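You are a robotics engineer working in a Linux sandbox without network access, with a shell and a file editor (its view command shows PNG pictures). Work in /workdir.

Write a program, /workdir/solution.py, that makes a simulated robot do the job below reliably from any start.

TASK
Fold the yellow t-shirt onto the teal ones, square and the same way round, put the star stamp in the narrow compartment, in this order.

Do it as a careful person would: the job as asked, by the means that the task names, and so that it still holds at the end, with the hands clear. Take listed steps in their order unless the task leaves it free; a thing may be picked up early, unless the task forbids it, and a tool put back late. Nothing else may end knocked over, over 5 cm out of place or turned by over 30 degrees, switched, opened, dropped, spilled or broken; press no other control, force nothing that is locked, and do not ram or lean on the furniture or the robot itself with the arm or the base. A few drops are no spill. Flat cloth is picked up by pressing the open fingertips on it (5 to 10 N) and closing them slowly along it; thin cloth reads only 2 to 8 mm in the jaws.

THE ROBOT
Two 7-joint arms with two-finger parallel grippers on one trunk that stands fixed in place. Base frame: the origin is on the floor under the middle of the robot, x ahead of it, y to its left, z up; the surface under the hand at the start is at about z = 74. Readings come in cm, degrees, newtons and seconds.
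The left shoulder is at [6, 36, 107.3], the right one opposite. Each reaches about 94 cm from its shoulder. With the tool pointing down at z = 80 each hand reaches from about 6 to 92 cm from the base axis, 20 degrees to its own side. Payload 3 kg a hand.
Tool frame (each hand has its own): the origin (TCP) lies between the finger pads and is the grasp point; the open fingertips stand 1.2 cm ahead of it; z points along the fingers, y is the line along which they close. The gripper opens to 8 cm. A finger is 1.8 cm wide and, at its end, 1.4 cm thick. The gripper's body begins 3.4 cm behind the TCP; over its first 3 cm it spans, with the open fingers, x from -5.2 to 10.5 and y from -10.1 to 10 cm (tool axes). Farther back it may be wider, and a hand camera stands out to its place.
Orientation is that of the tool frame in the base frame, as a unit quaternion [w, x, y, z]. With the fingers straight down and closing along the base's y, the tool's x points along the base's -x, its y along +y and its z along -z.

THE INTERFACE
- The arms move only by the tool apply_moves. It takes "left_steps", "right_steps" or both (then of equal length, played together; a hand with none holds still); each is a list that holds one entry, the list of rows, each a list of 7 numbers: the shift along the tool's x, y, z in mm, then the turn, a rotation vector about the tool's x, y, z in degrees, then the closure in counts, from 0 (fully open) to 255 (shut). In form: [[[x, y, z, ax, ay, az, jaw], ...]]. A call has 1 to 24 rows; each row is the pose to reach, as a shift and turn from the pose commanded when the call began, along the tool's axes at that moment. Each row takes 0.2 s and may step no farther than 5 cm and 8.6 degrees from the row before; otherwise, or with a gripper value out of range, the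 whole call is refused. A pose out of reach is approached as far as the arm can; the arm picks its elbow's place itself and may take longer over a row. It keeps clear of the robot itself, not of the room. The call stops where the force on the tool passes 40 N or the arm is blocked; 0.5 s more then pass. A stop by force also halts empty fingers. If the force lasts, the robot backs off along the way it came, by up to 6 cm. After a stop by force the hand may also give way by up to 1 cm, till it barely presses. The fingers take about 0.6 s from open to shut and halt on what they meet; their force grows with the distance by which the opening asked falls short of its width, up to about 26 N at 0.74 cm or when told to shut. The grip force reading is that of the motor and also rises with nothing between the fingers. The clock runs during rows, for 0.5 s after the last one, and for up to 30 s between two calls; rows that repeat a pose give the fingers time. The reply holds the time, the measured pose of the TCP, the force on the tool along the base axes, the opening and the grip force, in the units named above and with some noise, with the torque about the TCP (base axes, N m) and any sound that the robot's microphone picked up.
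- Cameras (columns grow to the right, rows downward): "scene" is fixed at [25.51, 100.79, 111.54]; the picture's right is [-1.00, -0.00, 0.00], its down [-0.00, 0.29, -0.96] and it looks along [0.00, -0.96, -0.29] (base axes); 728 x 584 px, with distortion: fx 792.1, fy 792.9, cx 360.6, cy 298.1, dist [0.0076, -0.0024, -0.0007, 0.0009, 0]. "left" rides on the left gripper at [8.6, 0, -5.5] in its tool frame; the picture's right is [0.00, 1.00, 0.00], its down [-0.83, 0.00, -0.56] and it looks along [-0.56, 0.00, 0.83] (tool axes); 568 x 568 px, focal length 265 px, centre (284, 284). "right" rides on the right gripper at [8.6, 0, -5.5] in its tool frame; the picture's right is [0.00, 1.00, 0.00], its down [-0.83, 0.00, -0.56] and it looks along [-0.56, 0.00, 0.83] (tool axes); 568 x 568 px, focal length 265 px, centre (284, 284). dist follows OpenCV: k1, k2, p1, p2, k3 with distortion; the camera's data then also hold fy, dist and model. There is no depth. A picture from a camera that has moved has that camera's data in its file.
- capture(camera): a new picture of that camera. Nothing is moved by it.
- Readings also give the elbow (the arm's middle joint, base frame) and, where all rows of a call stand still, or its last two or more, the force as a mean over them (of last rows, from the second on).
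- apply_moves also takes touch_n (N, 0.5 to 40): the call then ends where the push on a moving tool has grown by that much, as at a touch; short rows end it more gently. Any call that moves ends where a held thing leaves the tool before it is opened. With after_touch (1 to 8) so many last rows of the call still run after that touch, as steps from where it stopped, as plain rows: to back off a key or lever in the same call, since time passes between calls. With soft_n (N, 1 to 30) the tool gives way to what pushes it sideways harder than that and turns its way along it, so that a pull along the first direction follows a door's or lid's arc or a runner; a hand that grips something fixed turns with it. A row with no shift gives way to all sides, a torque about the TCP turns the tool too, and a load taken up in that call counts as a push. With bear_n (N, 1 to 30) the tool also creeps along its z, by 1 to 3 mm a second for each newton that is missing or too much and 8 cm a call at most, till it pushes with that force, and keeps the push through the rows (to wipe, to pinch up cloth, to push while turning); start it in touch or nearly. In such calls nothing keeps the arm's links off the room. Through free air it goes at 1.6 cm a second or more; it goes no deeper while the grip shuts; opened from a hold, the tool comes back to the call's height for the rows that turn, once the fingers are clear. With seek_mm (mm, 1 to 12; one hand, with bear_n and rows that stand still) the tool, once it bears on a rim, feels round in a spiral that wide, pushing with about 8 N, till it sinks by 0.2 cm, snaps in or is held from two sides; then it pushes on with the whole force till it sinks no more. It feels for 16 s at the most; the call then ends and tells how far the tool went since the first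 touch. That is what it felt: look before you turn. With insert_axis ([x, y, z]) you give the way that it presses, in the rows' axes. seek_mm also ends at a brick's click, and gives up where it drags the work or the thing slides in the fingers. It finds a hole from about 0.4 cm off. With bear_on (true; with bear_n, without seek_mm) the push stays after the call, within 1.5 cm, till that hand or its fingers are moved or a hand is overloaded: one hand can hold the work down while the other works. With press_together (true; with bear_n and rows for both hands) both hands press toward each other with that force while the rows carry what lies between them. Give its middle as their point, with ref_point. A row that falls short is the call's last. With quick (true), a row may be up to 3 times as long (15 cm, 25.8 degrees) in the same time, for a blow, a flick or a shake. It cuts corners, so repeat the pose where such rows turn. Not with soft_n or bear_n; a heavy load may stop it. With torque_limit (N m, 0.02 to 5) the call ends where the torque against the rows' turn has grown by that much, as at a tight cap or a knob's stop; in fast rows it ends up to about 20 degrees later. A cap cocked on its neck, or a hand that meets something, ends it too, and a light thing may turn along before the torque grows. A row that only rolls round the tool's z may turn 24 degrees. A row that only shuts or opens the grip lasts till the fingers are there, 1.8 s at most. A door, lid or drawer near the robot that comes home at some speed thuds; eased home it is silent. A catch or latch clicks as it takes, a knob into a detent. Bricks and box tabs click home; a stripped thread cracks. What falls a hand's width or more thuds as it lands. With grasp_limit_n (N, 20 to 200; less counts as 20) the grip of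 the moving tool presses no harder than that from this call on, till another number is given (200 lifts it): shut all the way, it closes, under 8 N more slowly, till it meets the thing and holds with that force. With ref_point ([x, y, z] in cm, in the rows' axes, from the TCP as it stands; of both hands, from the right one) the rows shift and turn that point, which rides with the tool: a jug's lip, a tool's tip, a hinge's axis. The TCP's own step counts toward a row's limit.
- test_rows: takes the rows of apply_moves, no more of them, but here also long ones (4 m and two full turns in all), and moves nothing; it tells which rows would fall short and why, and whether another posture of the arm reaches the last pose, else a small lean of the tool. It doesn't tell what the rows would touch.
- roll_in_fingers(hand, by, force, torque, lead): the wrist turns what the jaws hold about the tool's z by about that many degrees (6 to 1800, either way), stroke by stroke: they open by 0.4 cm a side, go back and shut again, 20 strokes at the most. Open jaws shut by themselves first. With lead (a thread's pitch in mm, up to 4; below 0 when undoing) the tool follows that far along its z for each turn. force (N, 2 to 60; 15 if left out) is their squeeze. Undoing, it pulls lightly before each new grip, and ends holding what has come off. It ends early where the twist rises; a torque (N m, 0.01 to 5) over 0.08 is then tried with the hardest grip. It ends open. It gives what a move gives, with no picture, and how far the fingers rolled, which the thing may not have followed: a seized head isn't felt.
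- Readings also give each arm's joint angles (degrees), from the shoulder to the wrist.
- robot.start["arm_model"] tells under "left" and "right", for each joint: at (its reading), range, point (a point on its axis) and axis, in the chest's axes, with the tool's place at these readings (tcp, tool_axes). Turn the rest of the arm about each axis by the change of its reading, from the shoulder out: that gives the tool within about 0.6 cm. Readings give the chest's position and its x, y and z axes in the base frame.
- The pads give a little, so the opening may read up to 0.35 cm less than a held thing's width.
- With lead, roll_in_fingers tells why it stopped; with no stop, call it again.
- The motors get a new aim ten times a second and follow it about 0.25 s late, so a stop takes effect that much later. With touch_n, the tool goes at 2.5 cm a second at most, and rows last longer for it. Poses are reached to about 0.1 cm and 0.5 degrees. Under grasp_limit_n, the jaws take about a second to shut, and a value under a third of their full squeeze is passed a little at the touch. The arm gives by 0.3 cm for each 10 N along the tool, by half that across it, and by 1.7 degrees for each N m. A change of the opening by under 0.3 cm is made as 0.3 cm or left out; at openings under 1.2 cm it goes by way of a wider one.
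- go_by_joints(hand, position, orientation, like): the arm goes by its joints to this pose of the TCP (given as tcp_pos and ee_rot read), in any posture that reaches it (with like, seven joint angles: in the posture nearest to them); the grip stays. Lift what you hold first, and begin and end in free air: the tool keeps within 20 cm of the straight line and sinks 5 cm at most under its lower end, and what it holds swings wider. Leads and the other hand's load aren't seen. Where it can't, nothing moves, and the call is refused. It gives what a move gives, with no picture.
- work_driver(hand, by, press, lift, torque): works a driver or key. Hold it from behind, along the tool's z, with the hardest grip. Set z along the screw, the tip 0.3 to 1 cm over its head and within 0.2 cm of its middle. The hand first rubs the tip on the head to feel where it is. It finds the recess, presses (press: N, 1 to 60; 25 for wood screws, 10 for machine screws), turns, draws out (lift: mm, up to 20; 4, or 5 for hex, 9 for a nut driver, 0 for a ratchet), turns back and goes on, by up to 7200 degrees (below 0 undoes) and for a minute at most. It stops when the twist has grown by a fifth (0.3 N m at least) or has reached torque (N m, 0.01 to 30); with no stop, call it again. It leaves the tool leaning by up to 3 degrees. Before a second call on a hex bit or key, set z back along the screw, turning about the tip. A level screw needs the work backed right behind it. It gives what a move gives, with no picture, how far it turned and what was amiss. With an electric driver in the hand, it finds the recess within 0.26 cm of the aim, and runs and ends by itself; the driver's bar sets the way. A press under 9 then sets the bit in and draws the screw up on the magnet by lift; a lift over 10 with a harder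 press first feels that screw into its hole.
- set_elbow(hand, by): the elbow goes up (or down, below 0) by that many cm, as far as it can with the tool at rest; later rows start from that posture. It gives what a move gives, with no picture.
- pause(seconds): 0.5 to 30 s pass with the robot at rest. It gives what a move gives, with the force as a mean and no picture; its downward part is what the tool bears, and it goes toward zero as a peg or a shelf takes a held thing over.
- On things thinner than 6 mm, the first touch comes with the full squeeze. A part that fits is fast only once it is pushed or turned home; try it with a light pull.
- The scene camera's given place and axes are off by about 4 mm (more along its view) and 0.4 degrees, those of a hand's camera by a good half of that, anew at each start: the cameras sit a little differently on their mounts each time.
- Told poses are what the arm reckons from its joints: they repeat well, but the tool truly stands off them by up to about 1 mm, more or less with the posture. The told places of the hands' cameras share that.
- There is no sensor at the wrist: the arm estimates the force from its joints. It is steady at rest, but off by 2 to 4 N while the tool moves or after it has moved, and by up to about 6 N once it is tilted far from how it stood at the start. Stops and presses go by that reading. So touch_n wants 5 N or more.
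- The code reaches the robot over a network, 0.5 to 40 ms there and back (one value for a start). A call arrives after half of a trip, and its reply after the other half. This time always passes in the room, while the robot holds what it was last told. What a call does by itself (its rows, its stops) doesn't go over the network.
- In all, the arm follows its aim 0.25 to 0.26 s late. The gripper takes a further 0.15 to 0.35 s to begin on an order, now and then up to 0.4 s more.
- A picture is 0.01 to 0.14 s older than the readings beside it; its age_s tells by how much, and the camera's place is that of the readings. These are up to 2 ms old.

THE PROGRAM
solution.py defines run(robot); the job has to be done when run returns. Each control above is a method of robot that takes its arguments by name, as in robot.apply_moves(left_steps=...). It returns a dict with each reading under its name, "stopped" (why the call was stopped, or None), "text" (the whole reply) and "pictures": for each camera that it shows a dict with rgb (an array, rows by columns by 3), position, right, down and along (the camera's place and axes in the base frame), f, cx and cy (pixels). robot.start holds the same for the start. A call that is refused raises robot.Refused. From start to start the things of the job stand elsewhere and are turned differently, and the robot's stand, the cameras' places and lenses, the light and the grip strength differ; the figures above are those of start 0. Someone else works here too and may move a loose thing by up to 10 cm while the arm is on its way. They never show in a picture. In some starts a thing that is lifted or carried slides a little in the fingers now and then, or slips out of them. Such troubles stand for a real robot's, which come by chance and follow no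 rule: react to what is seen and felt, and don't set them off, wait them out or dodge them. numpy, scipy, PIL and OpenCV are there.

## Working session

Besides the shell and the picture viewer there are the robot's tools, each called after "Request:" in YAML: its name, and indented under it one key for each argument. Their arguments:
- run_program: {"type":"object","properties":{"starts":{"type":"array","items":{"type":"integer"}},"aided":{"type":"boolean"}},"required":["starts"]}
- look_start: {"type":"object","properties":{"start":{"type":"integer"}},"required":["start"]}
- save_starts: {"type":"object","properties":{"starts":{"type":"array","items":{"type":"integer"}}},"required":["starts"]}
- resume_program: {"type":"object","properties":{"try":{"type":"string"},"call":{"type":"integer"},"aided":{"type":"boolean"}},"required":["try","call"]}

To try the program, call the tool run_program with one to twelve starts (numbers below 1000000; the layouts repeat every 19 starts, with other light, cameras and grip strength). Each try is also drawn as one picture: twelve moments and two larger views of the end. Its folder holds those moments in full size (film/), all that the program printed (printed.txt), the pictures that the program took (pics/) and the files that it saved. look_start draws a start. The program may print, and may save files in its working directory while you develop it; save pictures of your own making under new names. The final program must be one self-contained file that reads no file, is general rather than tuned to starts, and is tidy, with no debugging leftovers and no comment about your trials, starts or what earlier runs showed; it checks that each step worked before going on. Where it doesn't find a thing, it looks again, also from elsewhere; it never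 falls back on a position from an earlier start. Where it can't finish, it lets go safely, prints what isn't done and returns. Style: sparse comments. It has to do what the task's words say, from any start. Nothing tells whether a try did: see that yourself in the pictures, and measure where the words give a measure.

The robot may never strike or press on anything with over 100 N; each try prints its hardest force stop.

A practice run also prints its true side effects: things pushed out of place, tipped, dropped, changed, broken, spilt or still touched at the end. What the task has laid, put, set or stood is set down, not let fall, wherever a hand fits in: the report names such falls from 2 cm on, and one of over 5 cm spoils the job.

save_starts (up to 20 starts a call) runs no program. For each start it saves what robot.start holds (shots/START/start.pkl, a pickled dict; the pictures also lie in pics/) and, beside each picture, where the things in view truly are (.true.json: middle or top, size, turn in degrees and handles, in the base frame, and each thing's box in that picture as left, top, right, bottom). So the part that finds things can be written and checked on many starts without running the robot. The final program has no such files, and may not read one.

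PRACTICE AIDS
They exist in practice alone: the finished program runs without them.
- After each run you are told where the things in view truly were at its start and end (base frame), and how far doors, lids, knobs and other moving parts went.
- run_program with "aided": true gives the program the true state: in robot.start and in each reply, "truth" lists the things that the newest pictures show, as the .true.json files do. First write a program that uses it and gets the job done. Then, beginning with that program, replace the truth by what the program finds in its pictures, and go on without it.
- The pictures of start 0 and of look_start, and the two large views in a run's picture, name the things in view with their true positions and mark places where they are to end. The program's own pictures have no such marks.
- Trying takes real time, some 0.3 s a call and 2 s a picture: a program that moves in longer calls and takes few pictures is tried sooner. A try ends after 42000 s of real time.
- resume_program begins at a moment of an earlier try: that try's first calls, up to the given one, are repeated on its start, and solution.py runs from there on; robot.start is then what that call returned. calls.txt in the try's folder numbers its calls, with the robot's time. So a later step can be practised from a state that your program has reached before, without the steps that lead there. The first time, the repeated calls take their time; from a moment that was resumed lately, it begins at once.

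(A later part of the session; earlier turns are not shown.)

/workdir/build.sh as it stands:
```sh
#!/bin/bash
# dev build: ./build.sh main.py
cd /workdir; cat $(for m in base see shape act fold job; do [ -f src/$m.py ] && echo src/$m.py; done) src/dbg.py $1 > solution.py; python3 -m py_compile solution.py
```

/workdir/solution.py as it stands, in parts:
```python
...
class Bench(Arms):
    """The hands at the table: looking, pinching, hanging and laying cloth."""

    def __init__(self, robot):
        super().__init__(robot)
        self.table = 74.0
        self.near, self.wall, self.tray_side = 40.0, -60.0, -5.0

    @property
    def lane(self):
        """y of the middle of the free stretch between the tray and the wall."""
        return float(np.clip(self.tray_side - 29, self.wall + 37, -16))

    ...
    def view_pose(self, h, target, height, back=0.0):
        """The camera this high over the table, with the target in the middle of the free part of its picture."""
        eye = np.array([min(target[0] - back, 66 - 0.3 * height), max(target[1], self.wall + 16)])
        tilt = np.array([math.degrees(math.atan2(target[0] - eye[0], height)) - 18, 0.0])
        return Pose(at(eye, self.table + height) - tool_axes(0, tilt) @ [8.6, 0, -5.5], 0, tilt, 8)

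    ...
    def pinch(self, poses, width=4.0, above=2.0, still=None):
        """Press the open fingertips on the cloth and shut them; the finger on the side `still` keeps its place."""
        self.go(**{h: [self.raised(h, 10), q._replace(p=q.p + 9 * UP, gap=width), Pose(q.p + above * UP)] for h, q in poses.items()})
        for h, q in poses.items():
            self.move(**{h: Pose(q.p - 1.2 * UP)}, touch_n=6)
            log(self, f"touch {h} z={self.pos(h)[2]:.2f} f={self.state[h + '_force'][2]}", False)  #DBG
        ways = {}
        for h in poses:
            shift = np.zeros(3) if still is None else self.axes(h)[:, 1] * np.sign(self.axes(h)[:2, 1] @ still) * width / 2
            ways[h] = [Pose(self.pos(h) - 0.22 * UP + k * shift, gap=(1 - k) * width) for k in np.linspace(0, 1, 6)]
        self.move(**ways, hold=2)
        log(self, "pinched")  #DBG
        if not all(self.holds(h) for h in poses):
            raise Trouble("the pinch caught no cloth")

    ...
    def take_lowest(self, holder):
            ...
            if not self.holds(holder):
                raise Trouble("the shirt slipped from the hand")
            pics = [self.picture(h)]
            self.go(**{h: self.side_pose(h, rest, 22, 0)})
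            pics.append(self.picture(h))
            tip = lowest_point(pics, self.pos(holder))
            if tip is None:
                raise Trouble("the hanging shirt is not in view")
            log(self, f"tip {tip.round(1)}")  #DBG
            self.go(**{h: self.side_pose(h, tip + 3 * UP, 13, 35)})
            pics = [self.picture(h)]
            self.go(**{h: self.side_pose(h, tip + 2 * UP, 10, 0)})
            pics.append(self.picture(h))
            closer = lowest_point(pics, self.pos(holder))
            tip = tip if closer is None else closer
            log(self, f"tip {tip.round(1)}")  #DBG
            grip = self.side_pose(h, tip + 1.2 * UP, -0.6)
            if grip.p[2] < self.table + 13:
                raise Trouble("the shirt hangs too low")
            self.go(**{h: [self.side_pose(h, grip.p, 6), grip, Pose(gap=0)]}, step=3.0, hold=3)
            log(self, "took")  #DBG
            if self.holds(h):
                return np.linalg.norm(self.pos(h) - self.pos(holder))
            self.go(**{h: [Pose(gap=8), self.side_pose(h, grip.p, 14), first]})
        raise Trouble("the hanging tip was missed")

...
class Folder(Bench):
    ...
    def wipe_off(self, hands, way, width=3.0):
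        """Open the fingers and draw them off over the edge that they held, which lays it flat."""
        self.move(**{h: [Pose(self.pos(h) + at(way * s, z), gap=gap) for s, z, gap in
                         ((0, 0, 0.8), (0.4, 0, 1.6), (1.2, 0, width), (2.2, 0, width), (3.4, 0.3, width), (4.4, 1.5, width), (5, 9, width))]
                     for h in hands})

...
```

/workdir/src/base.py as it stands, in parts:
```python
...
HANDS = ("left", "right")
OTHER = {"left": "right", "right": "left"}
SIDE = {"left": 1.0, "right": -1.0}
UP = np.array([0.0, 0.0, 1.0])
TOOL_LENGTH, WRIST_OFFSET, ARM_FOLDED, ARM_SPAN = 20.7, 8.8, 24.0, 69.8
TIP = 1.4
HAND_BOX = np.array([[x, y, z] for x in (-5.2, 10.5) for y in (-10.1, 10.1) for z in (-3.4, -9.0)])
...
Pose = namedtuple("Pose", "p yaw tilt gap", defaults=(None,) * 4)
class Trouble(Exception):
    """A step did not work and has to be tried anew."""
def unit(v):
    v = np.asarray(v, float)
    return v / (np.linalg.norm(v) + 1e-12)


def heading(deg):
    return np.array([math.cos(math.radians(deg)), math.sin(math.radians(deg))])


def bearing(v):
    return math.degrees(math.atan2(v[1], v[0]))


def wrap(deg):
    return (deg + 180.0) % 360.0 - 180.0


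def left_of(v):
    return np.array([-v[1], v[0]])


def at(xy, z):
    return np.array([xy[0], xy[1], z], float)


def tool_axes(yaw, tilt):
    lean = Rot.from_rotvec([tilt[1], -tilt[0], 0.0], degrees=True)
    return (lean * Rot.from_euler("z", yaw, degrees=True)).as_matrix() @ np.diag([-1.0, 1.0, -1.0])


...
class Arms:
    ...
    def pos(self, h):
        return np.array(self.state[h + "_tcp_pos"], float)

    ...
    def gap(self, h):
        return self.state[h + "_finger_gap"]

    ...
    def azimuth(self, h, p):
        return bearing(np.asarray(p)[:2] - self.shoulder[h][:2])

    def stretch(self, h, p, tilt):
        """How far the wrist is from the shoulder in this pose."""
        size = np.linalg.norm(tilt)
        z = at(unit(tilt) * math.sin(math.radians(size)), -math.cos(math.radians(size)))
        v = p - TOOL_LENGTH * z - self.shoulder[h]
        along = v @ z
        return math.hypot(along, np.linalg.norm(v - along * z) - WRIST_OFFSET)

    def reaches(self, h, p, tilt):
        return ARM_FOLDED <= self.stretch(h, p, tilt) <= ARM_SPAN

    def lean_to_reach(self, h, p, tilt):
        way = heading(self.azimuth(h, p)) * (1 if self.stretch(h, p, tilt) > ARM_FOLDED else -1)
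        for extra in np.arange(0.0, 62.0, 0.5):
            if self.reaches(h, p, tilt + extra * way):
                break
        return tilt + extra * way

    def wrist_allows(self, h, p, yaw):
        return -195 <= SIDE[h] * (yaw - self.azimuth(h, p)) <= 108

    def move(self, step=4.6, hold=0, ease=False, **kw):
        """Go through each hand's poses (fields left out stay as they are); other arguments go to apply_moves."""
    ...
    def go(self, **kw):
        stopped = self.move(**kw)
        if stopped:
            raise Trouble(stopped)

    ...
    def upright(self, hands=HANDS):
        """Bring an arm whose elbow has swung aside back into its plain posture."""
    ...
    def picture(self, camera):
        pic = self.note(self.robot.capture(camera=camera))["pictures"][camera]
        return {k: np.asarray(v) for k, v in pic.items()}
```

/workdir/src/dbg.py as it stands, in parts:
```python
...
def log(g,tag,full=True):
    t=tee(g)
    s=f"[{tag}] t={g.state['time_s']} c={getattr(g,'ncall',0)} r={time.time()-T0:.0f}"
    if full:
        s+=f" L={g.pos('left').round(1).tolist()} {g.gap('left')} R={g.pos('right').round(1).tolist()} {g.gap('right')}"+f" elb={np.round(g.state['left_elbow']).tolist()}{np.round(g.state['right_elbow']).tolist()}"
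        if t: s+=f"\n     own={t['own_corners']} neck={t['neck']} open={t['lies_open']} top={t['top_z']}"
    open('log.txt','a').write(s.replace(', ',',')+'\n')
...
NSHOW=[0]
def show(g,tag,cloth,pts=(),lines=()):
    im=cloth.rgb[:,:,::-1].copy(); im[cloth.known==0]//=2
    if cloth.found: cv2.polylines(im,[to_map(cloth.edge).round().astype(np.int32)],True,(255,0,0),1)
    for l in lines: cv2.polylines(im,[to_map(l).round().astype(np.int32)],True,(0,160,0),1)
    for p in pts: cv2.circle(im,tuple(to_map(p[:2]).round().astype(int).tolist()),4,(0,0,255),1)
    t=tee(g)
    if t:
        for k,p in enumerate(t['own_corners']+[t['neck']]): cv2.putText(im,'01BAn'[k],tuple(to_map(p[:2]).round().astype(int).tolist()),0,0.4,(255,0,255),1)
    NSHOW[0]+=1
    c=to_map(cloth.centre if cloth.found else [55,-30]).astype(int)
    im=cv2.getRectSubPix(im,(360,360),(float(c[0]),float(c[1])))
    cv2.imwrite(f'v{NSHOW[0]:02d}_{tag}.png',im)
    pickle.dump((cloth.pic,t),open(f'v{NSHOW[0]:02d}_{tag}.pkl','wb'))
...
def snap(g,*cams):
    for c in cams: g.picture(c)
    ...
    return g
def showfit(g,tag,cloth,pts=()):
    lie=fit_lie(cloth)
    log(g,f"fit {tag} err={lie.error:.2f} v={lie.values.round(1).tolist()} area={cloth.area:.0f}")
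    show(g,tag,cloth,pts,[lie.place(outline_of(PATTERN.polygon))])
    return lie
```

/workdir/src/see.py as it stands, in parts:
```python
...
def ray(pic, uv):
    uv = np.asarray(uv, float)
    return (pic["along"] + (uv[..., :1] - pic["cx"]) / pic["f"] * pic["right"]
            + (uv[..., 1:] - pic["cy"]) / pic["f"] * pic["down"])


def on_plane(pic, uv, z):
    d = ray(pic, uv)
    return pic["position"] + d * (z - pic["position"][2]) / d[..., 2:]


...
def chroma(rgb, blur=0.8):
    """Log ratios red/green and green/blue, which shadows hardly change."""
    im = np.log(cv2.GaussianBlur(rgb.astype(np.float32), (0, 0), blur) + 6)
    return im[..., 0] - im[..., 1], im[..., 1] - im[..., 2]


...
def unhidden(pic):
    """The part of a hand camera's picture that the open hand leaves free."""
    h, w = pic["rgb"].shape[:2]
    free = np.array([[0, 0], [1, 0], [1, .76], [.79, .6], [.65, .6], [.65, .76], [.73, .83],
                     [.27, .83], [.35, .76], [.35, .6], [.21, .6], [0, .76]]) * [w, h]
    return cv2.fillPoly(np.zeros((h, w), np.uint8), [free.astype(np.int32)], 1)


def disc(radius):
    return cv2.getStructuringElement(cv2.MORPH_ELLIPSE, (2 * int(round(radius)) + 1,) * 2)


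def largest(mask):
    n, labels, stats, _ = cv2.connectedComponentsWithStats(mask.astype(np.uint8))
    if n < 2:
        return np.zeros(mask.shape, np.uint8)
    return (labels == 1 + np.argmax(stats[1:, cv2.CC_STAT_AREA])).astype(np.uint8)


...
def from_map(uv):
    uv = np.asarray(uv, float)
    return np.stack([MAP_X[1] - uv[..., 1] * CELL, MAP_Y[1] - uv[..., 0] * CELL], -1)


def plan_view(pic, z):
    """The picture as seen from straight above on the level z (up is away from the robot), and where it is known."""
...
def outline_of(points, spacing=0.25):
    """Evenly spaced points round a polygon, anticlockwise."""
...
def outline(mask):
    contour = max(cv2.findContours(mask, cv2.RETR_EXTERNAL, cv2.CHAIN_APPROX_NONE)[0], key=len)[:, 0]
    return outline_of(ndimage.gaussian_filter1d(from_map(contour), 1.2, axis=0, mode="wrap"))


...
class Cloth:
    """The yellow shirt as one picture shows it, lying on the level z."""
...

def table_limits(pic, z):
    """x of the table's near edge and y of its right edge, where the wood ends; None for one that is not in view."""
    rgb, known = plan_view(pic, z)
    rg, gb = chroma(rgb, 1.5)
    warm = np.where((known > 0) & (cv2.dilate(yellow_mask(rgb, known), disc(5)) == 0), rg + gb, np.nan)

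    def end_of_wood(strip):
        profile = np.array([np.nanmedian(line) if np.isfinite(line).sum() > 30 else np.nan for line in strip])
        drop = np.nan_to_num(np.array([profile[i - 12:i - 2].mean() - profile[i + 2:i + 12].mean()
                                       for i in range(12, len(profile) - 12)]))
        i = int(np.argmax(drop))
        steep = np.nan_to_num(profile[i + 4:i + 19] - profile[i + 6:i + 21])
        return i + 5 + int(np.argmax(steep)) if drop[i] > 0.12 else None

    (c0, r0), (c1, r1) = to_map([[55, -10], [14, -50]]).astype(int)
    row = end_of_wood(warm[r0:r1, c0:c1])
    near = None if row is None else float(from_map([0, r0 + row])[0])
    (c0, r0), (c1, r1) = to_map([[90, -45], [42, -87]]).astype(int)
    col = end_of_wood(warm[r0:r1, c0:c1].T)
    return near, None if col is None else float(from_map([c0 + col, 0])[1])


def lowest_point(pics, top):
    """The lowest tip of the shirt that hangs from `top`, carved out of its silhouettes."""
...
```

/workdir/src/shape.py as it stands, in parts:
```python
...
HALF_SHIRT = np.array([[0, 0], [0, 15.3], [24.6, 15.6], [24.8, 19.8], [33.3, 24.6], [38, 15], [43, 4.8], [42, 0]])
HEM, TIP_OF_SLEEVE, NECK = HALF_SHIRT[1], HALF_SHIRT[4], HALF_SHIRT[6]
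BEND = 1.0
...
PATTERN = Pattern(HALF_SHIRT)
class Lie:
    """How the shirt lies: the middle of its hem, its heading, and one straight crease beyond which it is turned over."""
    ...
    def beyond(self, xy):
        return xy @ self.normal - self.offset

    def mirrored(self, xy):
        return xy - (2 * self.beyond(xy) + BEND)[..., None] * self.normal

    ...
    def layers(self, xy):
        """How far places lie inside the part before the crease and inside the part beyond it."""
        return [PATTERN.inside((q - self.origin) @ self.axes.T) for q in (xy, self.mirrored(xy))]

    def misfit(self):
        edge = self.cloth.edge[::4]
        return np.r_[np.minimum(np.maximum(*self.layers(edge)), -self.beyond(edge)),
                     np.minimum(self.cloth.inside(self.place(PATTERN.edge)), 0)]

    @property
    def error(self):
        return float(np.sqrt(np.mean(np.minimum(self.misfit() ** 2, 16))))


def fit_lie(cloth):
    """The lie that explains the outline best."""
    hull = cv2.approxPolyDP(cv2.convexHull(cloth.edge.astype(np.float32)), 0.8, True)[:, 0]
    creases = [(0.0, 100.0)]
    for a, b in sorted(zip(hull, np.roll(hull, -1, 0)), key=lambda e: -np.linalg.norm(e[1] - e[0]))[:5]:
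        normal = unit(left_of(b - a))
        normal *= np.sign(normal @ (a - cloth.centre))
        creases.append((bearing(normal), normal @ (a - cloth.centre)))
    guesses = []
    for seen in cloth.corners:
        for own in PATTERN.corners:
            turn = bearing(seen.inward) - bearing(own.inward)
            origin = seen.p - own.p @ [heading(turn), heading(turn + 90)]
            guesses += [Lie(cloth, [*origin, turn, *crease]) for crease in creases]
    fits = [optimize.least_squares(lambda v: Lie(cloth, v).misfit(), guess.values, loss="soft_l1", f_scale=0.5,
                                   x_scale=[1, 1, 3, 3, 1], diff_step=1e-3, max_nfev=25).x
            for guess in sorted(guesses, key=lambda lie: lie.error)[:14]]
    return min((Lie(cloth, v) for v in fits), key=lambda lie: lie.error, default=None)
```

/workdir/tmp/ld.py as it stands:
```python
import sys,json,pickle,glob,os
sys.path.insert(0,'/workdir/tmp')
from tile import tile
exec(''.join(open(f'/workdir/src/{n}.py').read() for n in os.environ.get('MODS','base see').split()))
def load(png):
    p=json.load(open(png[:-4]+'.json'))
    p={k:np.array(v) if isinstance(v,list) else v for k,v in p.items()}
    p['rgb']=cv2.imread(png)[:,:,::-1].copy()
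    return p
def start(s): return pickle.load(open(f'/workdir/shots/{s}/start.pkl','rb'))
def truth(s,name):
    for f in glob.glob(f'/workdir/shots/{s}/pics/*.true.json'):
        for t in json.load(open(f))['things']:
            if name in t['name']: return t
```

```bash
cd /workdir && cp src/act.py tmp/act_old.py && cp src/fold.py tmp/fold_zlay.py && python3 - <<'E'
s=open('/workdir/src/see.py').read()
s=s.replace('''def table_limits(''','''class Box:
    """The rectangle that an outline keeps to, with its first axis near `way`."""

    def __init__(self, edge, way):
        centre, size, turn = cv2.minAreaRect(edge.astype(np.float32))
        quarters = round((bearing(way) - turn) / 90)
        guess = [*centre, turn + 90 * quarters, *(size[::-1] if quarters % 2 else size)]
        fit = optimize.least_squares(lambda v: self.set(v).outside(edge), guess, loss="soft_l1", f_scale=0.2)
        self.set(fit.x)
        self.bulge, self.dent = self.outside(edge).max(), -self.outside(edge).min()
        self.own = self.local(edge)

    def set(self, values):
        self.centre, self.turn, self.size = np.array(values[:2]), wrap(values[2]), np.array(values[3:])
        self.axes = np.array([heading(self.turn), heading(self.turn + 90)])
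        return self

    def local(self, xy):
        return (xy - self.centre) @ self.axes.T

    def place(self, own):
        return self.centre + np.asarray(own, float) @ self.axes

    def outside(self, xy):
        return np.max(np.abs(self.local(xy)) - self.size / 2, axis=-1)

    def end(self, sign, band=6.5):
        """How far the outline reaches along the first axis, near its middle."""
        return sign * np.max(sign * self.own[np.abs(self.own[:, 1]) < band, 0])


def patches(mask, least):
    """The middles and areas of the patches of a mask, largest first."""
    _, _, stats, middles = cv2.connectedComponentsWithStats(mask.astype(np.uint8))
    order = 1 + np.argsort(-stats[1:, cv2.CC_STAT_AREA])
    return [(middles[i], stats[i, cv2.CC_STAT_AREA]) for i in order if stats[i, cv2.CC_STAT_AREA] >= least]


def teal_mask(rgb, valid):
    rg, _ = chroma(rgb)
    seed = largest(cv2.morphologyEx(((rg < -0.3) & (valid > 0)).astype(np.uint8), cv2.MORPH_OPEN, disc(3)))
    if seed.sum() < 300:
        return np.zeros(rg.shape, np.uint8)
    mask = (rg < (np.median(rg[seed > 0]) + 0.15) / 2) & (valid > 0)
    return ndimage.binary_fill_holes(largest(cv2.morphologyEx(mask.astype(np.uint8), cv2.MORPH_OPEN, disc(1)))).astype(np.uint8)


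def stars(rgb, mask):
    """The red and the blue patches printed on a shirt."""
    rg, gb = chroma(rgb)
    inner = cv2.erode(mask, disc(3)) > 0
    if not inner.any():
        return [], []
    red = inner & (rg > max(np.median(rg[inner]), 0) + 0.4)
    blue = inner & (gb < min(np.median(gb[inner]), 0) - 0.3)
    return patches(red, 25), patches(blue, 40)


def meeting_point(pics, places):
    """The point nearest to the lines of sight through these places."""
    planes = [np.eye(3) - np.outer(*[unit(ray(pic, uv))] * 2) for pic, uv in zip(pics, places)]
    return np.linalg.solve(sum(planes), sum(m @ pic["position"] for m, pic in zip(planes, pics)))


def find_pile(pics):
    """The top teal shirt as a box that points to its collar, and its height, from two pictures."""
    marks = [stars(pic["rgb"], teal_mask(pic["rgb"], unhidden(pic))) for pic in pics]
    if not all(len(red) >= 2 and blue for red, blue in marks):
        return None
    middle = meeting_point(pics, [blue[0][0] for _, blue in marks])
    rgb, known = plan_view(pics[-1], middle[2] - 0.5)
    mask = teal_mask(rgb, known)
    if not mask.any() or (cv2.dilate(mask, disc(2)) > known).any():
        return None
    below = on_plane(pics[-1], [spot for spot, _ in marks[-1][0][:2]], middle[2]).mean(0)
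    pile = Box(outline(mask), middle - below)
    pile.top = middle[2]
    return pile


def table_limits(''')
open('/workdir/src/see.py','w').write(s)
E
cat > src/act.py <<'E'


class Bench(Arms):
    """The hands at the table: looking, pinching, hanging and laying cloth."""

    def __init__(self, robot):
        super().__init__(robot)
        self.table = 74.0
        self.near = self.wall = self.pile = None

    def parked(self, h):
        return Pose([38, 28 if h == "left" else -40, self.table + 36], 0, [0, 0], 8)

    def view_pose(self, target, height, back=0.0):
        """The camera this high over the table, with the target in the middle of the free part of its picture."""
        eye = np.array([np.clip(target[0] - back, 34, 70 - 0.35 * height), max(target[1], (self.wall or -60) + 16)])
        tilt = np.array([math.degrees(math.atan2(target[0] - eye[0], height)) - 18, 0.0])
        return Pose(at(eye, self.table + height) - tool_axes(0, tilt) @ [8.6, 0, -5.5], 0, tilt, 8)

    def raised(self, h, height):
        p = self.pos(h)
        return Pose(at(p, max(p[2], self.table + height)))

    def view(self, h, target, height, back=0.0):
        """A picture from above, with the other hand out of the way."""
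        self.go(**{h: [self.raised(h, 14), self.view_pose(target, height, back)],
                   OTHER[h]: [self.raised(OTHER[h], 14), self.parked(OTHER[h])]})
        self.upright()
        return self.picture(h)

    def look(self, target, height=54, level=0.4):
        """Find the shirt, first at the target and then all over the table."""
        places = [([55, -35], 58), ([55, 20], 58), ([85, -25], 50), ([85, 25], 50)]
        for _ in range(7):
            cloth = Cloth(self.view("right" if target[1] < 4 else "left", target, height), self.table + level)
            if cloth.found and cloth.whole:
                return cloth
            if cloth.found:
                target, height = cloth.centre, min(height + 8, 60)
            elif places:
                target, height = places.pop(0)
        if not cloth.found:
            raise Trouble("the yellow shirt is not in view")
        return cloth

    def find_table(self):
        for target, height, back in (([44, -42], 44, 6), ([38, -45], 36, 0), ([55, -45], 56, 15)):
            near, wall = table_limits(self.view("right", target, height, back), self.table)
            self.near, self.wall = self.near or near, self.wall or wall
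            if self.near and self.wall:
                return
        raise Trouble("the table's edges are not in view")

    def find_pile(self):
        targets = [[55, 22], [60, 45], [60, 0], [75, 22]]
        for target in targets if self.pile is None else [self.pile.centre] + targets:
            first = self.view("left", np.add(target, [0, 9]), 44, 10)
            teal = teal_mask(first["rgb"], unhidden(first))
            if teal.any():
                middle = on_plane(first, np.argwhere(teal).mean(0)[::-1], self.table + 4)
                pile = find_pile([first, self.view("left", middle, 34)])
                if pile is not None and 0 < pile.top - self.table < 20:
                    self.pile = pile
                    log(self, f"pile {pile.centre.round(2)} {pile.turn:.1f} {pile.size.round(2)} ends {pile.end(-1):.2f} {pile.end(1):.2f} top {pile.top:.2f}", False)  #DBG
                    return
        raise Trouble("the teal shirts are not in view")

    @property
    def tray_side(self):
        """y of the tray's corner that is farthest to the right."""
        length, width = self.pile.size / 2
        return min(self.pile.place([[-length - 8.5, -width - 2.3], [length + 2.5, -width - 2.3]])[:, 1])

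    @property
    def lane(self):
        """y of the middle of the free stretch between the tray and the wall."""
        return float(np.clip(self.tray_side - 27, self.wall + 38, -12))

    def clear_of_room(self, pose, floor):
        axes = tool_axes(pose.yaw, pose.tilt)
        body = pose.p + HAND_BOX @ axes.T
        wrist = pose.p - TOOL_LENGTH * axes[:, 2]
        return min(body[:, 1].min(), wrist[1] - 8) > self.wall + 1.5 and body[:, 2].min() > floor + 1.0

    def pinch_poses(self, h, p, across):
        """Every pose in which this hand can close along `across` at p, with its fingertips nearly level."""
        poses = []
        for yaw in bearing(across) + np.arange(-450, 451, 180):
            if self.wrist_allows(h, p, yaw):
                out = heading(self.azimuth(h, p)) * (1 if self.stretch(h, p, np.zeros(2)) > ARM_FOLDED else -1)
                ahead, aside = (way * np.sign(way @ out) for way in (heading(yaw), heading(yaw + 90)))
                leans = sorted(((a, b) for a in range(32) for b in (0, 3, 6)), key=lambda lean: lean[0] + 5 * lean[1])
                tries = (Pose(p, yaw, a * ahead + b * aside) for a, b in leans)
                poses.append(next((q for q in tries if self.reaches(h, p, q.tilt) and self.clear_of_room(q, p[2] - TIP)), None))
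        return [q for q in poses if q]

    def pinch_pose(self, h, xy, across, prefer=0.0, slack=0, level=0.0):
        if xy[0] < self.near + 1:
            return None
        for turn in sorted(range(-slack, slack + 1, 15), key=abs):
            poses = self.pinch_poses(h, at(xy, self.table + level + TIP), heading(bearing(across) + turn))
            if poses:
                return min(poses, key=lambda q: abs(q.yaw - prefer) + 3 * np.linalg.norm(q.tilt))
        return None

    def pinch(self, poses, width=4.0, above=1.6, still=None):
        """Press the open fingertips on the cloth and shut them; the finger on the side `still` keeps its place."""
        self.go(**{h: [self.raised(h, 10), q._replace(p=q.p + 9 * UP, gap=width), Pose(q.p + above * UP)] for h, q in poses.items()})
        for h, q in poses.items():
            self.move(**{h: Pose(q.p - 1.2 * UP)}, touch_n=6)
            log(self, f"touch {h} z={self.pos(h)[2]:.2f} f={self.state[h + '_force'][2]}", False)  #DBG
        ways = {}
        for h in poses:
            line = self.axes(h)[:2, 1]
            shift = np.zeros(2) if still is None else line * np.sign(line @ still) * width / 2
            ways[h] = [Pose(self.pos(h) + at(k * shift, -0.22), gap=(1 - k) * width) for k in np.linspace(0, 1, 2 if still is None else 6)]
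        self.move(**ways, hold=2)
        log(self, "pinched")  #DBG
        self.check_holds(poses, "the pinch caught no cloth")

    def holds(self, h):
        return self.aim_gap[h] == 0 and self.gap(h) > 0.05

    def check_holds(self, hands, trouble="the shirt slipped from the fingers"):
        if not all(self.holds(h) for h in hands):
            raise Trouble(trouble)

    def wipe_off(self, hands, way, width=3.0):
        """Open the fingers and draw them off over the edge that they held, which lays it flat."""
        path = ((0, 0, 0.8), (0.4, 0, 1.6), (1.2, 0, width), (2.2, 0, width), (3.2, 0.4, width), (3.8, 2, width), (3.8, 9, width))
        self.go(**{h: [Pose(self.pos(h) + at(way * s, z), gap=gap) for s, z, gap in path] for h in hands})

    def put_down(self):
        """Lay what hangs from the hands on the table and let go of it."""
        holder = next((h for h in HANDS[::-1] if self.holds(h) and self.pos(h)[2] > self.table + 14), None)
        for h in HANDS:
            if h != holder:
                self.move(**{h: Pose(gap=max(self.aim_gap[h], 4))}, hold=2)
                self.move(**{h: [self.raised(h, 14), self.parked(h)] if holder else self.raised(h, 14)})
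        if holder:
            x, y = max(self.near + 12, 44), max(self.lane, -18) if holder == "left" else self.lane
            self.move(**{holder: [self.raised(holder, 45), Pose([x + 18, y, self.table + 56], -60 * SIDE[holder], [0, 0]),
                                  Pose([x + 16, y, self.table + 30]), Pose([x, y, self.table + 6])]})
            self.move(**{holder: Pose(gap=5)}, hold=2)
            self.move(**{holder: self.raised(holder, 16)})
        self.upright()

    def level_pose(self, target, distance, yaw, tilt, rise=0.0):
        """The left hand pointing at the target from the side."""
        return Pose(at(target[:2] - distance * heading(yaw), target[2] + rise), yaw, tilt * heading(yaw), 8)

    def take_lowest(self):
        """Let the shirt hang from the right hand and take its lowest tip with the left; gives the length between them."""
        top = np.array([max(self.near + 15, 50), max(self.lane, -22), self.table + 85])
        views = [self.level_pose(top - 46 * UP, 21, yaw, 58) for yaw in (-124, -56)]
        self.go(right=[self.raised("right", 30), Pose(top - 8 * UP, 45, [0, 0])],
                left=[self.raised("left", 30), views[0]._replace(p=views[0].p + [-6, 10, 0], tilt=views[0].tilt / 2)], ease=True)
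        self.go(right=Pose(top), left=views[0], hold=4)
        for depth in (1.3, 2.2, 3.0):
            self.check_holds(["right"])
            pics = [self.picture("left")]
            self.go(left=[self.level_pose(top - 46 * UP, 23, -90, 58), views[1]])
            tip = lowest_point(pics + [self.picture("left")], self.pos("right"))
            if tip is None or tip[2] < self.table + 24:
                raise Trouble("the hanging shirt has no tip to take")
            log(self, f"tip {tip.round(1)}")  #DBG
            below, grip = (self.level_pose(tip, -0.3, -95, 112, rise) for rise in (-6, depth))
            self.go(left=[self.level_pose(tip, 16, -95, 100, -5), below._replace(gap=6.5)])
            self.go(left=[grip._replace(gap=6.5), Pose(), Pose(gap=0)], step=2.5, hold=3)
            log(self, "took")  #DBG
            if self.holds("left"):
                return np.linalg.norm(self.pos("left") - self.pos("right"))
            self.go(left=[Pose(gap=8), below, self.level_pose(tip, 16, -95, 100, -5), views[0]], hold=3)
        raise Trouble("the hanging tip was missed")

    def side_by_side(self, span, x, height, yaws):
        return {h: Pose([x, self.lane + SIDE[h] * span / 2, self.table + height], yaws[h], [0, 0]) for h in HANDS}

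    def lay(self, span, drop, yaws):
        """Lay the shirt that hangs from both hands on the table, drawing it toward the robot."""
        end = max(self.near + 4.5, 38)
        reach = self.shoulder["left"][0] + math.sqrt(90.5 ** 2 - (self.lane + span / 2 - self.shoulder["left"][1]) ** 2)
        far = min(end + drop + 6, reach)
        self.go(**self.side_by_side(span, far, drop + 4, yaws), ease=True, hold=2)
        log(self, "hangs")  #DBG
        self.check_holds(HANDS)
        path = [self.side_by_side(span, x, z, yaws) for x, z in ((far - 1, drop - 1), (far - 8, drop - 8), (end + 7, 7.5), (end + 2.5, 3.5), (end, 2.0))]
        self.go(**{h: [q[h] for q in path] for h in HANDS}, step=3.5)
        log(self, "laid")  #DBG
        self.wipe_off(HANDS, heading(180))
E
cat > src/fold.py <<'E'


class Spoilt(Trouble):
    """The shirt does not lie as it should and has to be spread out anew."""


class Folder(Bench):
    """Spreads the shirt out face down, folds it and lays it on the pile."""

    def open_corner(self, lie, point):
        """The corner of the outline that is this point of the pattern and nothing else."""
        xy = lie.place(point)
        others = lie.place([q for q in KEY_POINTS if np.any(q != point)])
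        seen = min(lie.cloth.corners, key=lambda c: np.linalg.norm(c.p - xy))
        alone = np.linalg.norm(others - xy, axis=1).min() > 8 and min(lie.layers(xy[None]))[0] < 2.0
        return seen if alone and np.linalg.norm(seen.p - xy) < 4.0 else None

    def pair_grips(self, lie, point):
        """Pinches for both hands at this point of the pattern and at its twin."""
        pair = [self.open_corner(lie, point * [1, side]) for side in (1, -1)]
        if not all(pair):
            return None
        pair.sort(key=lambda c: -c.p[1])
        line = pair[0].p - pair[1].p
        poses = {h: self.pinch_pose(h, c.p + 1.7 * c.inward, left_of(line), bearing(line) - 90 - 90 * SIDE[h], slack=45)
                 for h, c in zip(HANDS, pair)}
        return poses if all(poses.values()) and abs(wrap(bearing(line) - 90)) < 65 else None

    def lay_by_pair(self, lie, poses, span, drop):
        line = (poses["left"].p - poses["right"].p)[:2]
        inward = left_of(line) * np.sign(left_of(line) @ (lie.cloth.centre - poses["left"].p[:2]))
        show(self, "pair", lie.cloth, [q.p for q in poses.values()], lie)  #DBG
        self.pinch(poses, 3.6, still=inward)
        yaws = {h: poses[h].yaw - (bearing(line) - 90) for h in HANDS}
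        up = self.side_by_side(span - 1, max(self.near + 20, 58), drop + 5, yaws)
        self.go(**{h: [self.raised(h, 10), up[h]] for h in HANDS})
        self.lay(span, drop, yaws)

    def lay_by_diagonal(self, cloth, wish):
        """Lift the shirt by a corner, at best the one near `wish`, take the far end too and lay it out."""
        options = []
        for corner in cloth.corners:
            pose = self.pinch_pose("right", corner.p + 1.3 * corner.inward, left_of(corner.inward), slack=45)
            if pose:
                options.append((corner.angle / 4 + np.linalg.norm(corner.p - wish) + 40 * sum(
                    np.linalg.norm(corner.p - spot) < 2 for spot in self.missed), corner.p, pose))
        if not options:
            return self.fetch(cloth)
        _, spot, pose = min(options, key=lambda o: o[0])
        self.missed.append(spot)
        show(self, "heap", cloth, [pose.p])  #DBG
        self.pinch({"right": pose}, 3.8, 3.0)
        span = min(self.take_lowest() + 0.5, 2 * (self.lane - self.wall) - 22)
        yaws = {"left": -90, "right": 90}
        up = self.side_by_side(span - 4, max(self.near + 20, 58), 44, yaws)
        self.go(right=[Pose((self.pos("right") + up["right"].p) / 2), up["right"]],
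                left=[Pose((self.pos("left") + up["left"].p) / 2, tilt=self.pose("left").tilt / 2), up["left"]])
        self.lay(span, 32, yaws)
        self.missed = []

    def fetch(self, cloth):
        """Pinch the shirt wherever a hand can and bring it to the free stretch."""
        inner = from_map(np.argwhere(cloth.depth > 1.5)[::40, ::-1])
        for xy in sorted(inner, key=lambda q: np.linalg.norm(q - [self.near + 15, self.lane])):
            for h in HANDS[::-1]:
                level = self.pile.top - self.table if self.pile.outside(xy) < 10 else 0.0
                pose = self.pinch_pose(h, xy, heading(90), slack=90, level=level)
                if pose:
                    self.pinch({h: pose}, 5.0, 6.0)
                    self.go(**{h: self.raised(h, 45)})
                    return self.put_down()
        raise Trouble("the shirt is out of reach")

    def study(self, height=54):
        cloth = self.look(self.spot, height)
        self.spot = cloth.centre
        lie = fit_lie(cloth)
        if lie: log(self, f"fit err={lie.error:.2f} v={lie.values.round(1).tolist()} area={cloth.area:.0f} over={lie.turned_over:.1f}")  #DBG
        return cloth, lie if lie is not None and lie.error < 1.2 else None

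    def spread(self):
        """One move toward the shirt lying flat and face down, hem to the robot; True once it does."""
        cloth, lie = self.study()
        self.spot = np.array([max(self.near, 34) + 22, self.lane])
        if lie is None:
            if cloth.area < 600:
                cloth = self.look(cloth.centre, 32, 0.6)
            self.lay_by_diagonal(cloth, cloth.centre + 14 * heading(115))
            return False
        sleeves = sorted(lie.place([SLEEVE, SLEEVE * [1, -1]]), key=lambda p: -p[1])
        if lie.is_flat and abs(wrap(lie.values[2])) < 15 and lie.origin[0] > self.near + 0.5:
            if not any(stars(cloth.rgb, cloth.mask)):
                self.lie = lie
                return True
            self.lay_by_diagonal(cloth, sleeves[0])
            return False
        for point, drop in ((HEM, NECK[0]), (SLEEVE, SLEEVE[0] + 1)):
            poses = self.pair_grips(lie, point)
            if poses:
                self.lay_by_pair(lie, poses, 2 * point[1] - 2.2, drop)
                return False
        self.lay_by_diagonal(cloth, sleeves[1])
        return False

    def turn_over(self, crease, normal, lean, low=2.3):
        """Carry the held edge over the crease, as far as each hand can, and leave it there."""
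        ways = {}
        for h in HANDS:
            p, start = self.pos(h), self.pose(h)
            reach = (p[:2] - crease) @ normal
            ways[h] = []
            for k in np.linspace(0, 1, 11)[1:]:
                z = (1 - k) * max(p[2], self.table + 2) + k * (self.table + low) + 0.75 * reach * math.sin(k * math.pi)
                q = Pose(at(p[:2] - normal * (reach - BEND / 2) * (1 - math.cos(k * math.pi)), z), start.yaw,
                         (1 - k) * start.tilt + k * lean[h] * normal)
                fits = self.clear_of_room(q._replace(tilt=self.lean_to_reach(h, q.p, q.tilt)), self.table + 0.3)
                ways[h].append(q if fits or not ways[h] else ways[h][-1])
        self.go(**ways, hold=1)
        log(self, "over")  #DBG
        snap(self, "left", "right")  #DBG
        self.wipe_off(HANDS, -normal)

    def fold_side(self, lie, side):
        """Fold the left side (1) or the right side (-1) of the shirt, with its sleeve, onto its back."""
        along, out = lie.axes[0], side * lie.axes[1]
        crease = lie.origin + out * (self.pile.size[1] - 0.2) / 2
        far = "left" if side > 0 else "right"
        edge = lie.cloth.edge
        hem = min(lie.cloth.corners, key=lambda c: np.linalg.norm(c.p - lie.place(HEM * [1, side]))).p
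        sleeve = edge[np.argmax(edge @ (out + 0.3 * along))]
        poses = {far: self.pinch_pose(far, sleeve - 1.2 * out - 0.4 * along, out, slack=30),
                 OTHER[far]: self.pinch_pose(OTHER[far], hem - 0.6 * out + 1.0 * along, out, slack=30)}
        show(self, "side", lie.cloth, [q.p for q in poses.values() if q], lie)  #DBG
        if not all(poses.values()):
            raise Spoilt("the side of the shirt is out of reach")
        self.pinch(poses, 3.4, still=-out)
        draw = out * (np.clip(min(self.tray_side - 4.5, 4) - hem[1], 0.5, 12) if side > 0 else 0.5)
        self.go(**{h: [Pose(self.pos(h) + 0.7 * UP), Pose(self.pos(h) + at(draw, 3.5 if h == far else 0.8))] for h in HANDS}, step=3.0)
        self.check_holds(HANDS)
        self.turn_over(crease + draw, out, {far: 0, OTHER[far]: 18 if side < 0 else 0})
        self.spot = lie.cloth.centre + draw - 4 * out

    def fold_left(self):
        lie, self.lie = self.lie or self.study()[1], None
        if lie is None or not lie.is_flat:
            raise Spoilt("the shirt does not lie flat")
        self.fold_side(lie, 1)
        return True

    def fold_right(self):
        cloth, lie = self.study(50)
        if lie is None:
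            show(self, "bad", cloth)  #DBG
            raise Spoilt("the left side is not folded well")
        self.fold_side(lie, -1)
        return True
E
python3 - <<'E'
s=open('/workdir/src/shape.py').read()
s=s.replace("HEM, TIP_OF_SLEEVE, NECK = HALF_SHIRT[1], HALF_SHIRT[4], HALF_SHIRT[6]","HEM, SLEEVE, NECK = HALF_SHIRT[1], HALF_SHIRT[4], HALF_SHIRT[6]\nKEY_POINTS = [point * [1, side] for point in (HEM, SLEEVE) for side in (1, -1)]")
s=s.replace('''

def fit_lie''','''
    @property
    def turned_over(self):
        """How far the body of the shirt reaches beyond the crease."""
        body = PATTERN.polygon[np.abs(PATTERN.polygon[:, 1]) < HEM[1] + 1]
        return float(np.max(self.beyond(self.origin + body @ self.axes)))

    @property
    def is_flat(self):
        return self.error < 1.0 and self.turned_over < 1.0

    def other_way(self):
        """The same lie, with the part beyond the crease taken as the one that stayed."""
        x, y, turn, normal, offset = self.values
        return Lie(self.cloth, [*self.mirrored(self.origin), wrap(2 * normal + 180 - turn), normal, offset])


def fit_lie''')
s=s.replace('''    return min((Lie(cloth, v) for v in fits), key=lambda lie: lie.error, default=None)''','''    best = min((Lie(cloth, v) for v in fits), key=lambda lie: lie.error, default=None)
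    return best.other_way() if best and best.beyond(best.origin + NECK[0] / 2 * best.axes[0]) > 0 else best''')
open('/workdir/src/shape.py','w').write(s)
s=open('/workdir/src/dbg.py').read()
s=s.replace("def show(g,tag,cloth,pts=(),lines=()):","def show(g,tag,cloth,pts=(),lie=None,box=None):\n    lines=[lie.place(outline_of(PATTERN.polygon))] if lie else []\n    if box: lines.append(box.place(box.size/2*np.array([[1,1],[1,-1],[-1,-1],[-1,1]])))")
s=s[:s.index("def showfit")]
open('/workdir/src/dbg.py','w').write(s)
E
cat > tmp/e7.py <<'E'


def run(robot):
    g = Folder(robot); g.missed=[]; g.lie=None
    try:
        g.find_pile(); g.find_table(); g.spot=np.array([62,-42.])
        log(g,f"limits {g.near} {g.wall} tray {g.tray_side:.1f} lane {g.lane:.1f}",False)
        for i in range(5):
            try:
                if g.spread(): break
            except Trouble as e:
                log(g, "TROUBLE " + str(e)); g.put_down()
        else: raise Trouble('never flat')
        g.fold_left(); g.fold_right()
        cloth=g.look(g.spot,45,0.8); show(g,'strip',cloth,box=Box(cloth.edge,[1,0])); log(g,'end')
    except Trouble as e:
        log(g, "TROUBLE " + str(e)); print("TROUBLE", e)
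E
./build.sh tmp/e7.py && cd tmp && cat > c5.py <<'E'
import os; os.environ['MODS']='base see shape'
from ld import *
for s in range(19):
    p={k:np.asarray(v) for k,v in start(s)['pictures']['left'].items()}
    m=teal_mask(p['rgb'],unhidden(p)); r,b=stars(p['rgb'],m)
    print(s,m.sum(),[int(a) for _,a in r],[int(a) for _,a in b],end=' | ')
print()
for f in sorted(glob.glob('/workdir/runs/005_*/v0[2-4]*.pkl')):
    pic,t=pickle.load(open(f,'rb')); c=Cloth(pic,74.4)
    if c.found:
        l=fit_lie(c); print(f[18:],round(l.error,2),l.values.round(0),round(l.turned_over,1),[[int(a) for _,a in k] for k in stars(c.rgb,c.mask)])
E
python3 c5.py
```

```text
0 21287 [248, 221] [601] | 1 26171 [439] [1152] | 2 16921 [186, 178] [450] | 3 27761 [] [308] | 4 27622 [324, 298] [779] | 5 36330 [] [1752] | 6 20418 [217, 214] [569] | 7 27295 [325, 324] [810] | 8 30670 [382, 361] [864] | 9 21965 [260, 242] [636] | 10 17634 [193, 190] [526] | 11 15460 [158, 157] [411] | 12 13819 [142, 133] [393] | 13 30695 [332, 318] [883] | 14 27726 [340, 333] [862] | 15 29294 [349, 283] [852] | 16 20276 [235, 232] [601] | 17 24323 [] [63] | 18 39561 [] [1940] | 
start0/v02_two.pkl 0.45 [  18.   -9.  -33. -174.   12.] 20.9 [[], []]
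start0/v03_two.pkl 0.39 [  59.  -20. -179.  180.   14.] 12.9 [[], []]
start0/v04_end.pkl 0.72 [  25.  -19.   -2. -180.   19.] 5.6 [[], []]
start1/v02_two.pkl 0.5 [ 16.  -5. -38. 179.  12.] 22.2 [[], []]
start1/v03_two.pkl 0.84 [  61.  -22. -179.  180.   16.] 11.4 [[], []]
start1/v04_end.pkl 0.93 [  25.  -22.    3. -177.   19.] 4.7 [[], []]
start11/v02_two.pkl 2.82 [  65.  -39. -151.  322.   19.] 21.3 [[], []]
start16/v02_two.pkl 0.53 [  26.  -15.  -32. -174.   12.] 21.0 [[], []]
start16/v03_two.pkl 0.38 [  70.  -23. -178. -179.   15.] 12.3 [[], []]
start16/v04_end.pkl 0.76 [  30.  -22.   -1. -180.   17.] 10.0 [[], []]
start2/v02_two.pkl 0.34 [ 17. -15. -45. 176.  12.] 20.2 [[], []]
start9/v02_two.pkl 2.37 [ 31. -34.  85. 176.  12.] 15.2 [[60, 40], []]
start9/v03_two.pkl 1.93 [ 57.  -1. 208. 188.  12.] 20.0 [[59, 57], []]
```

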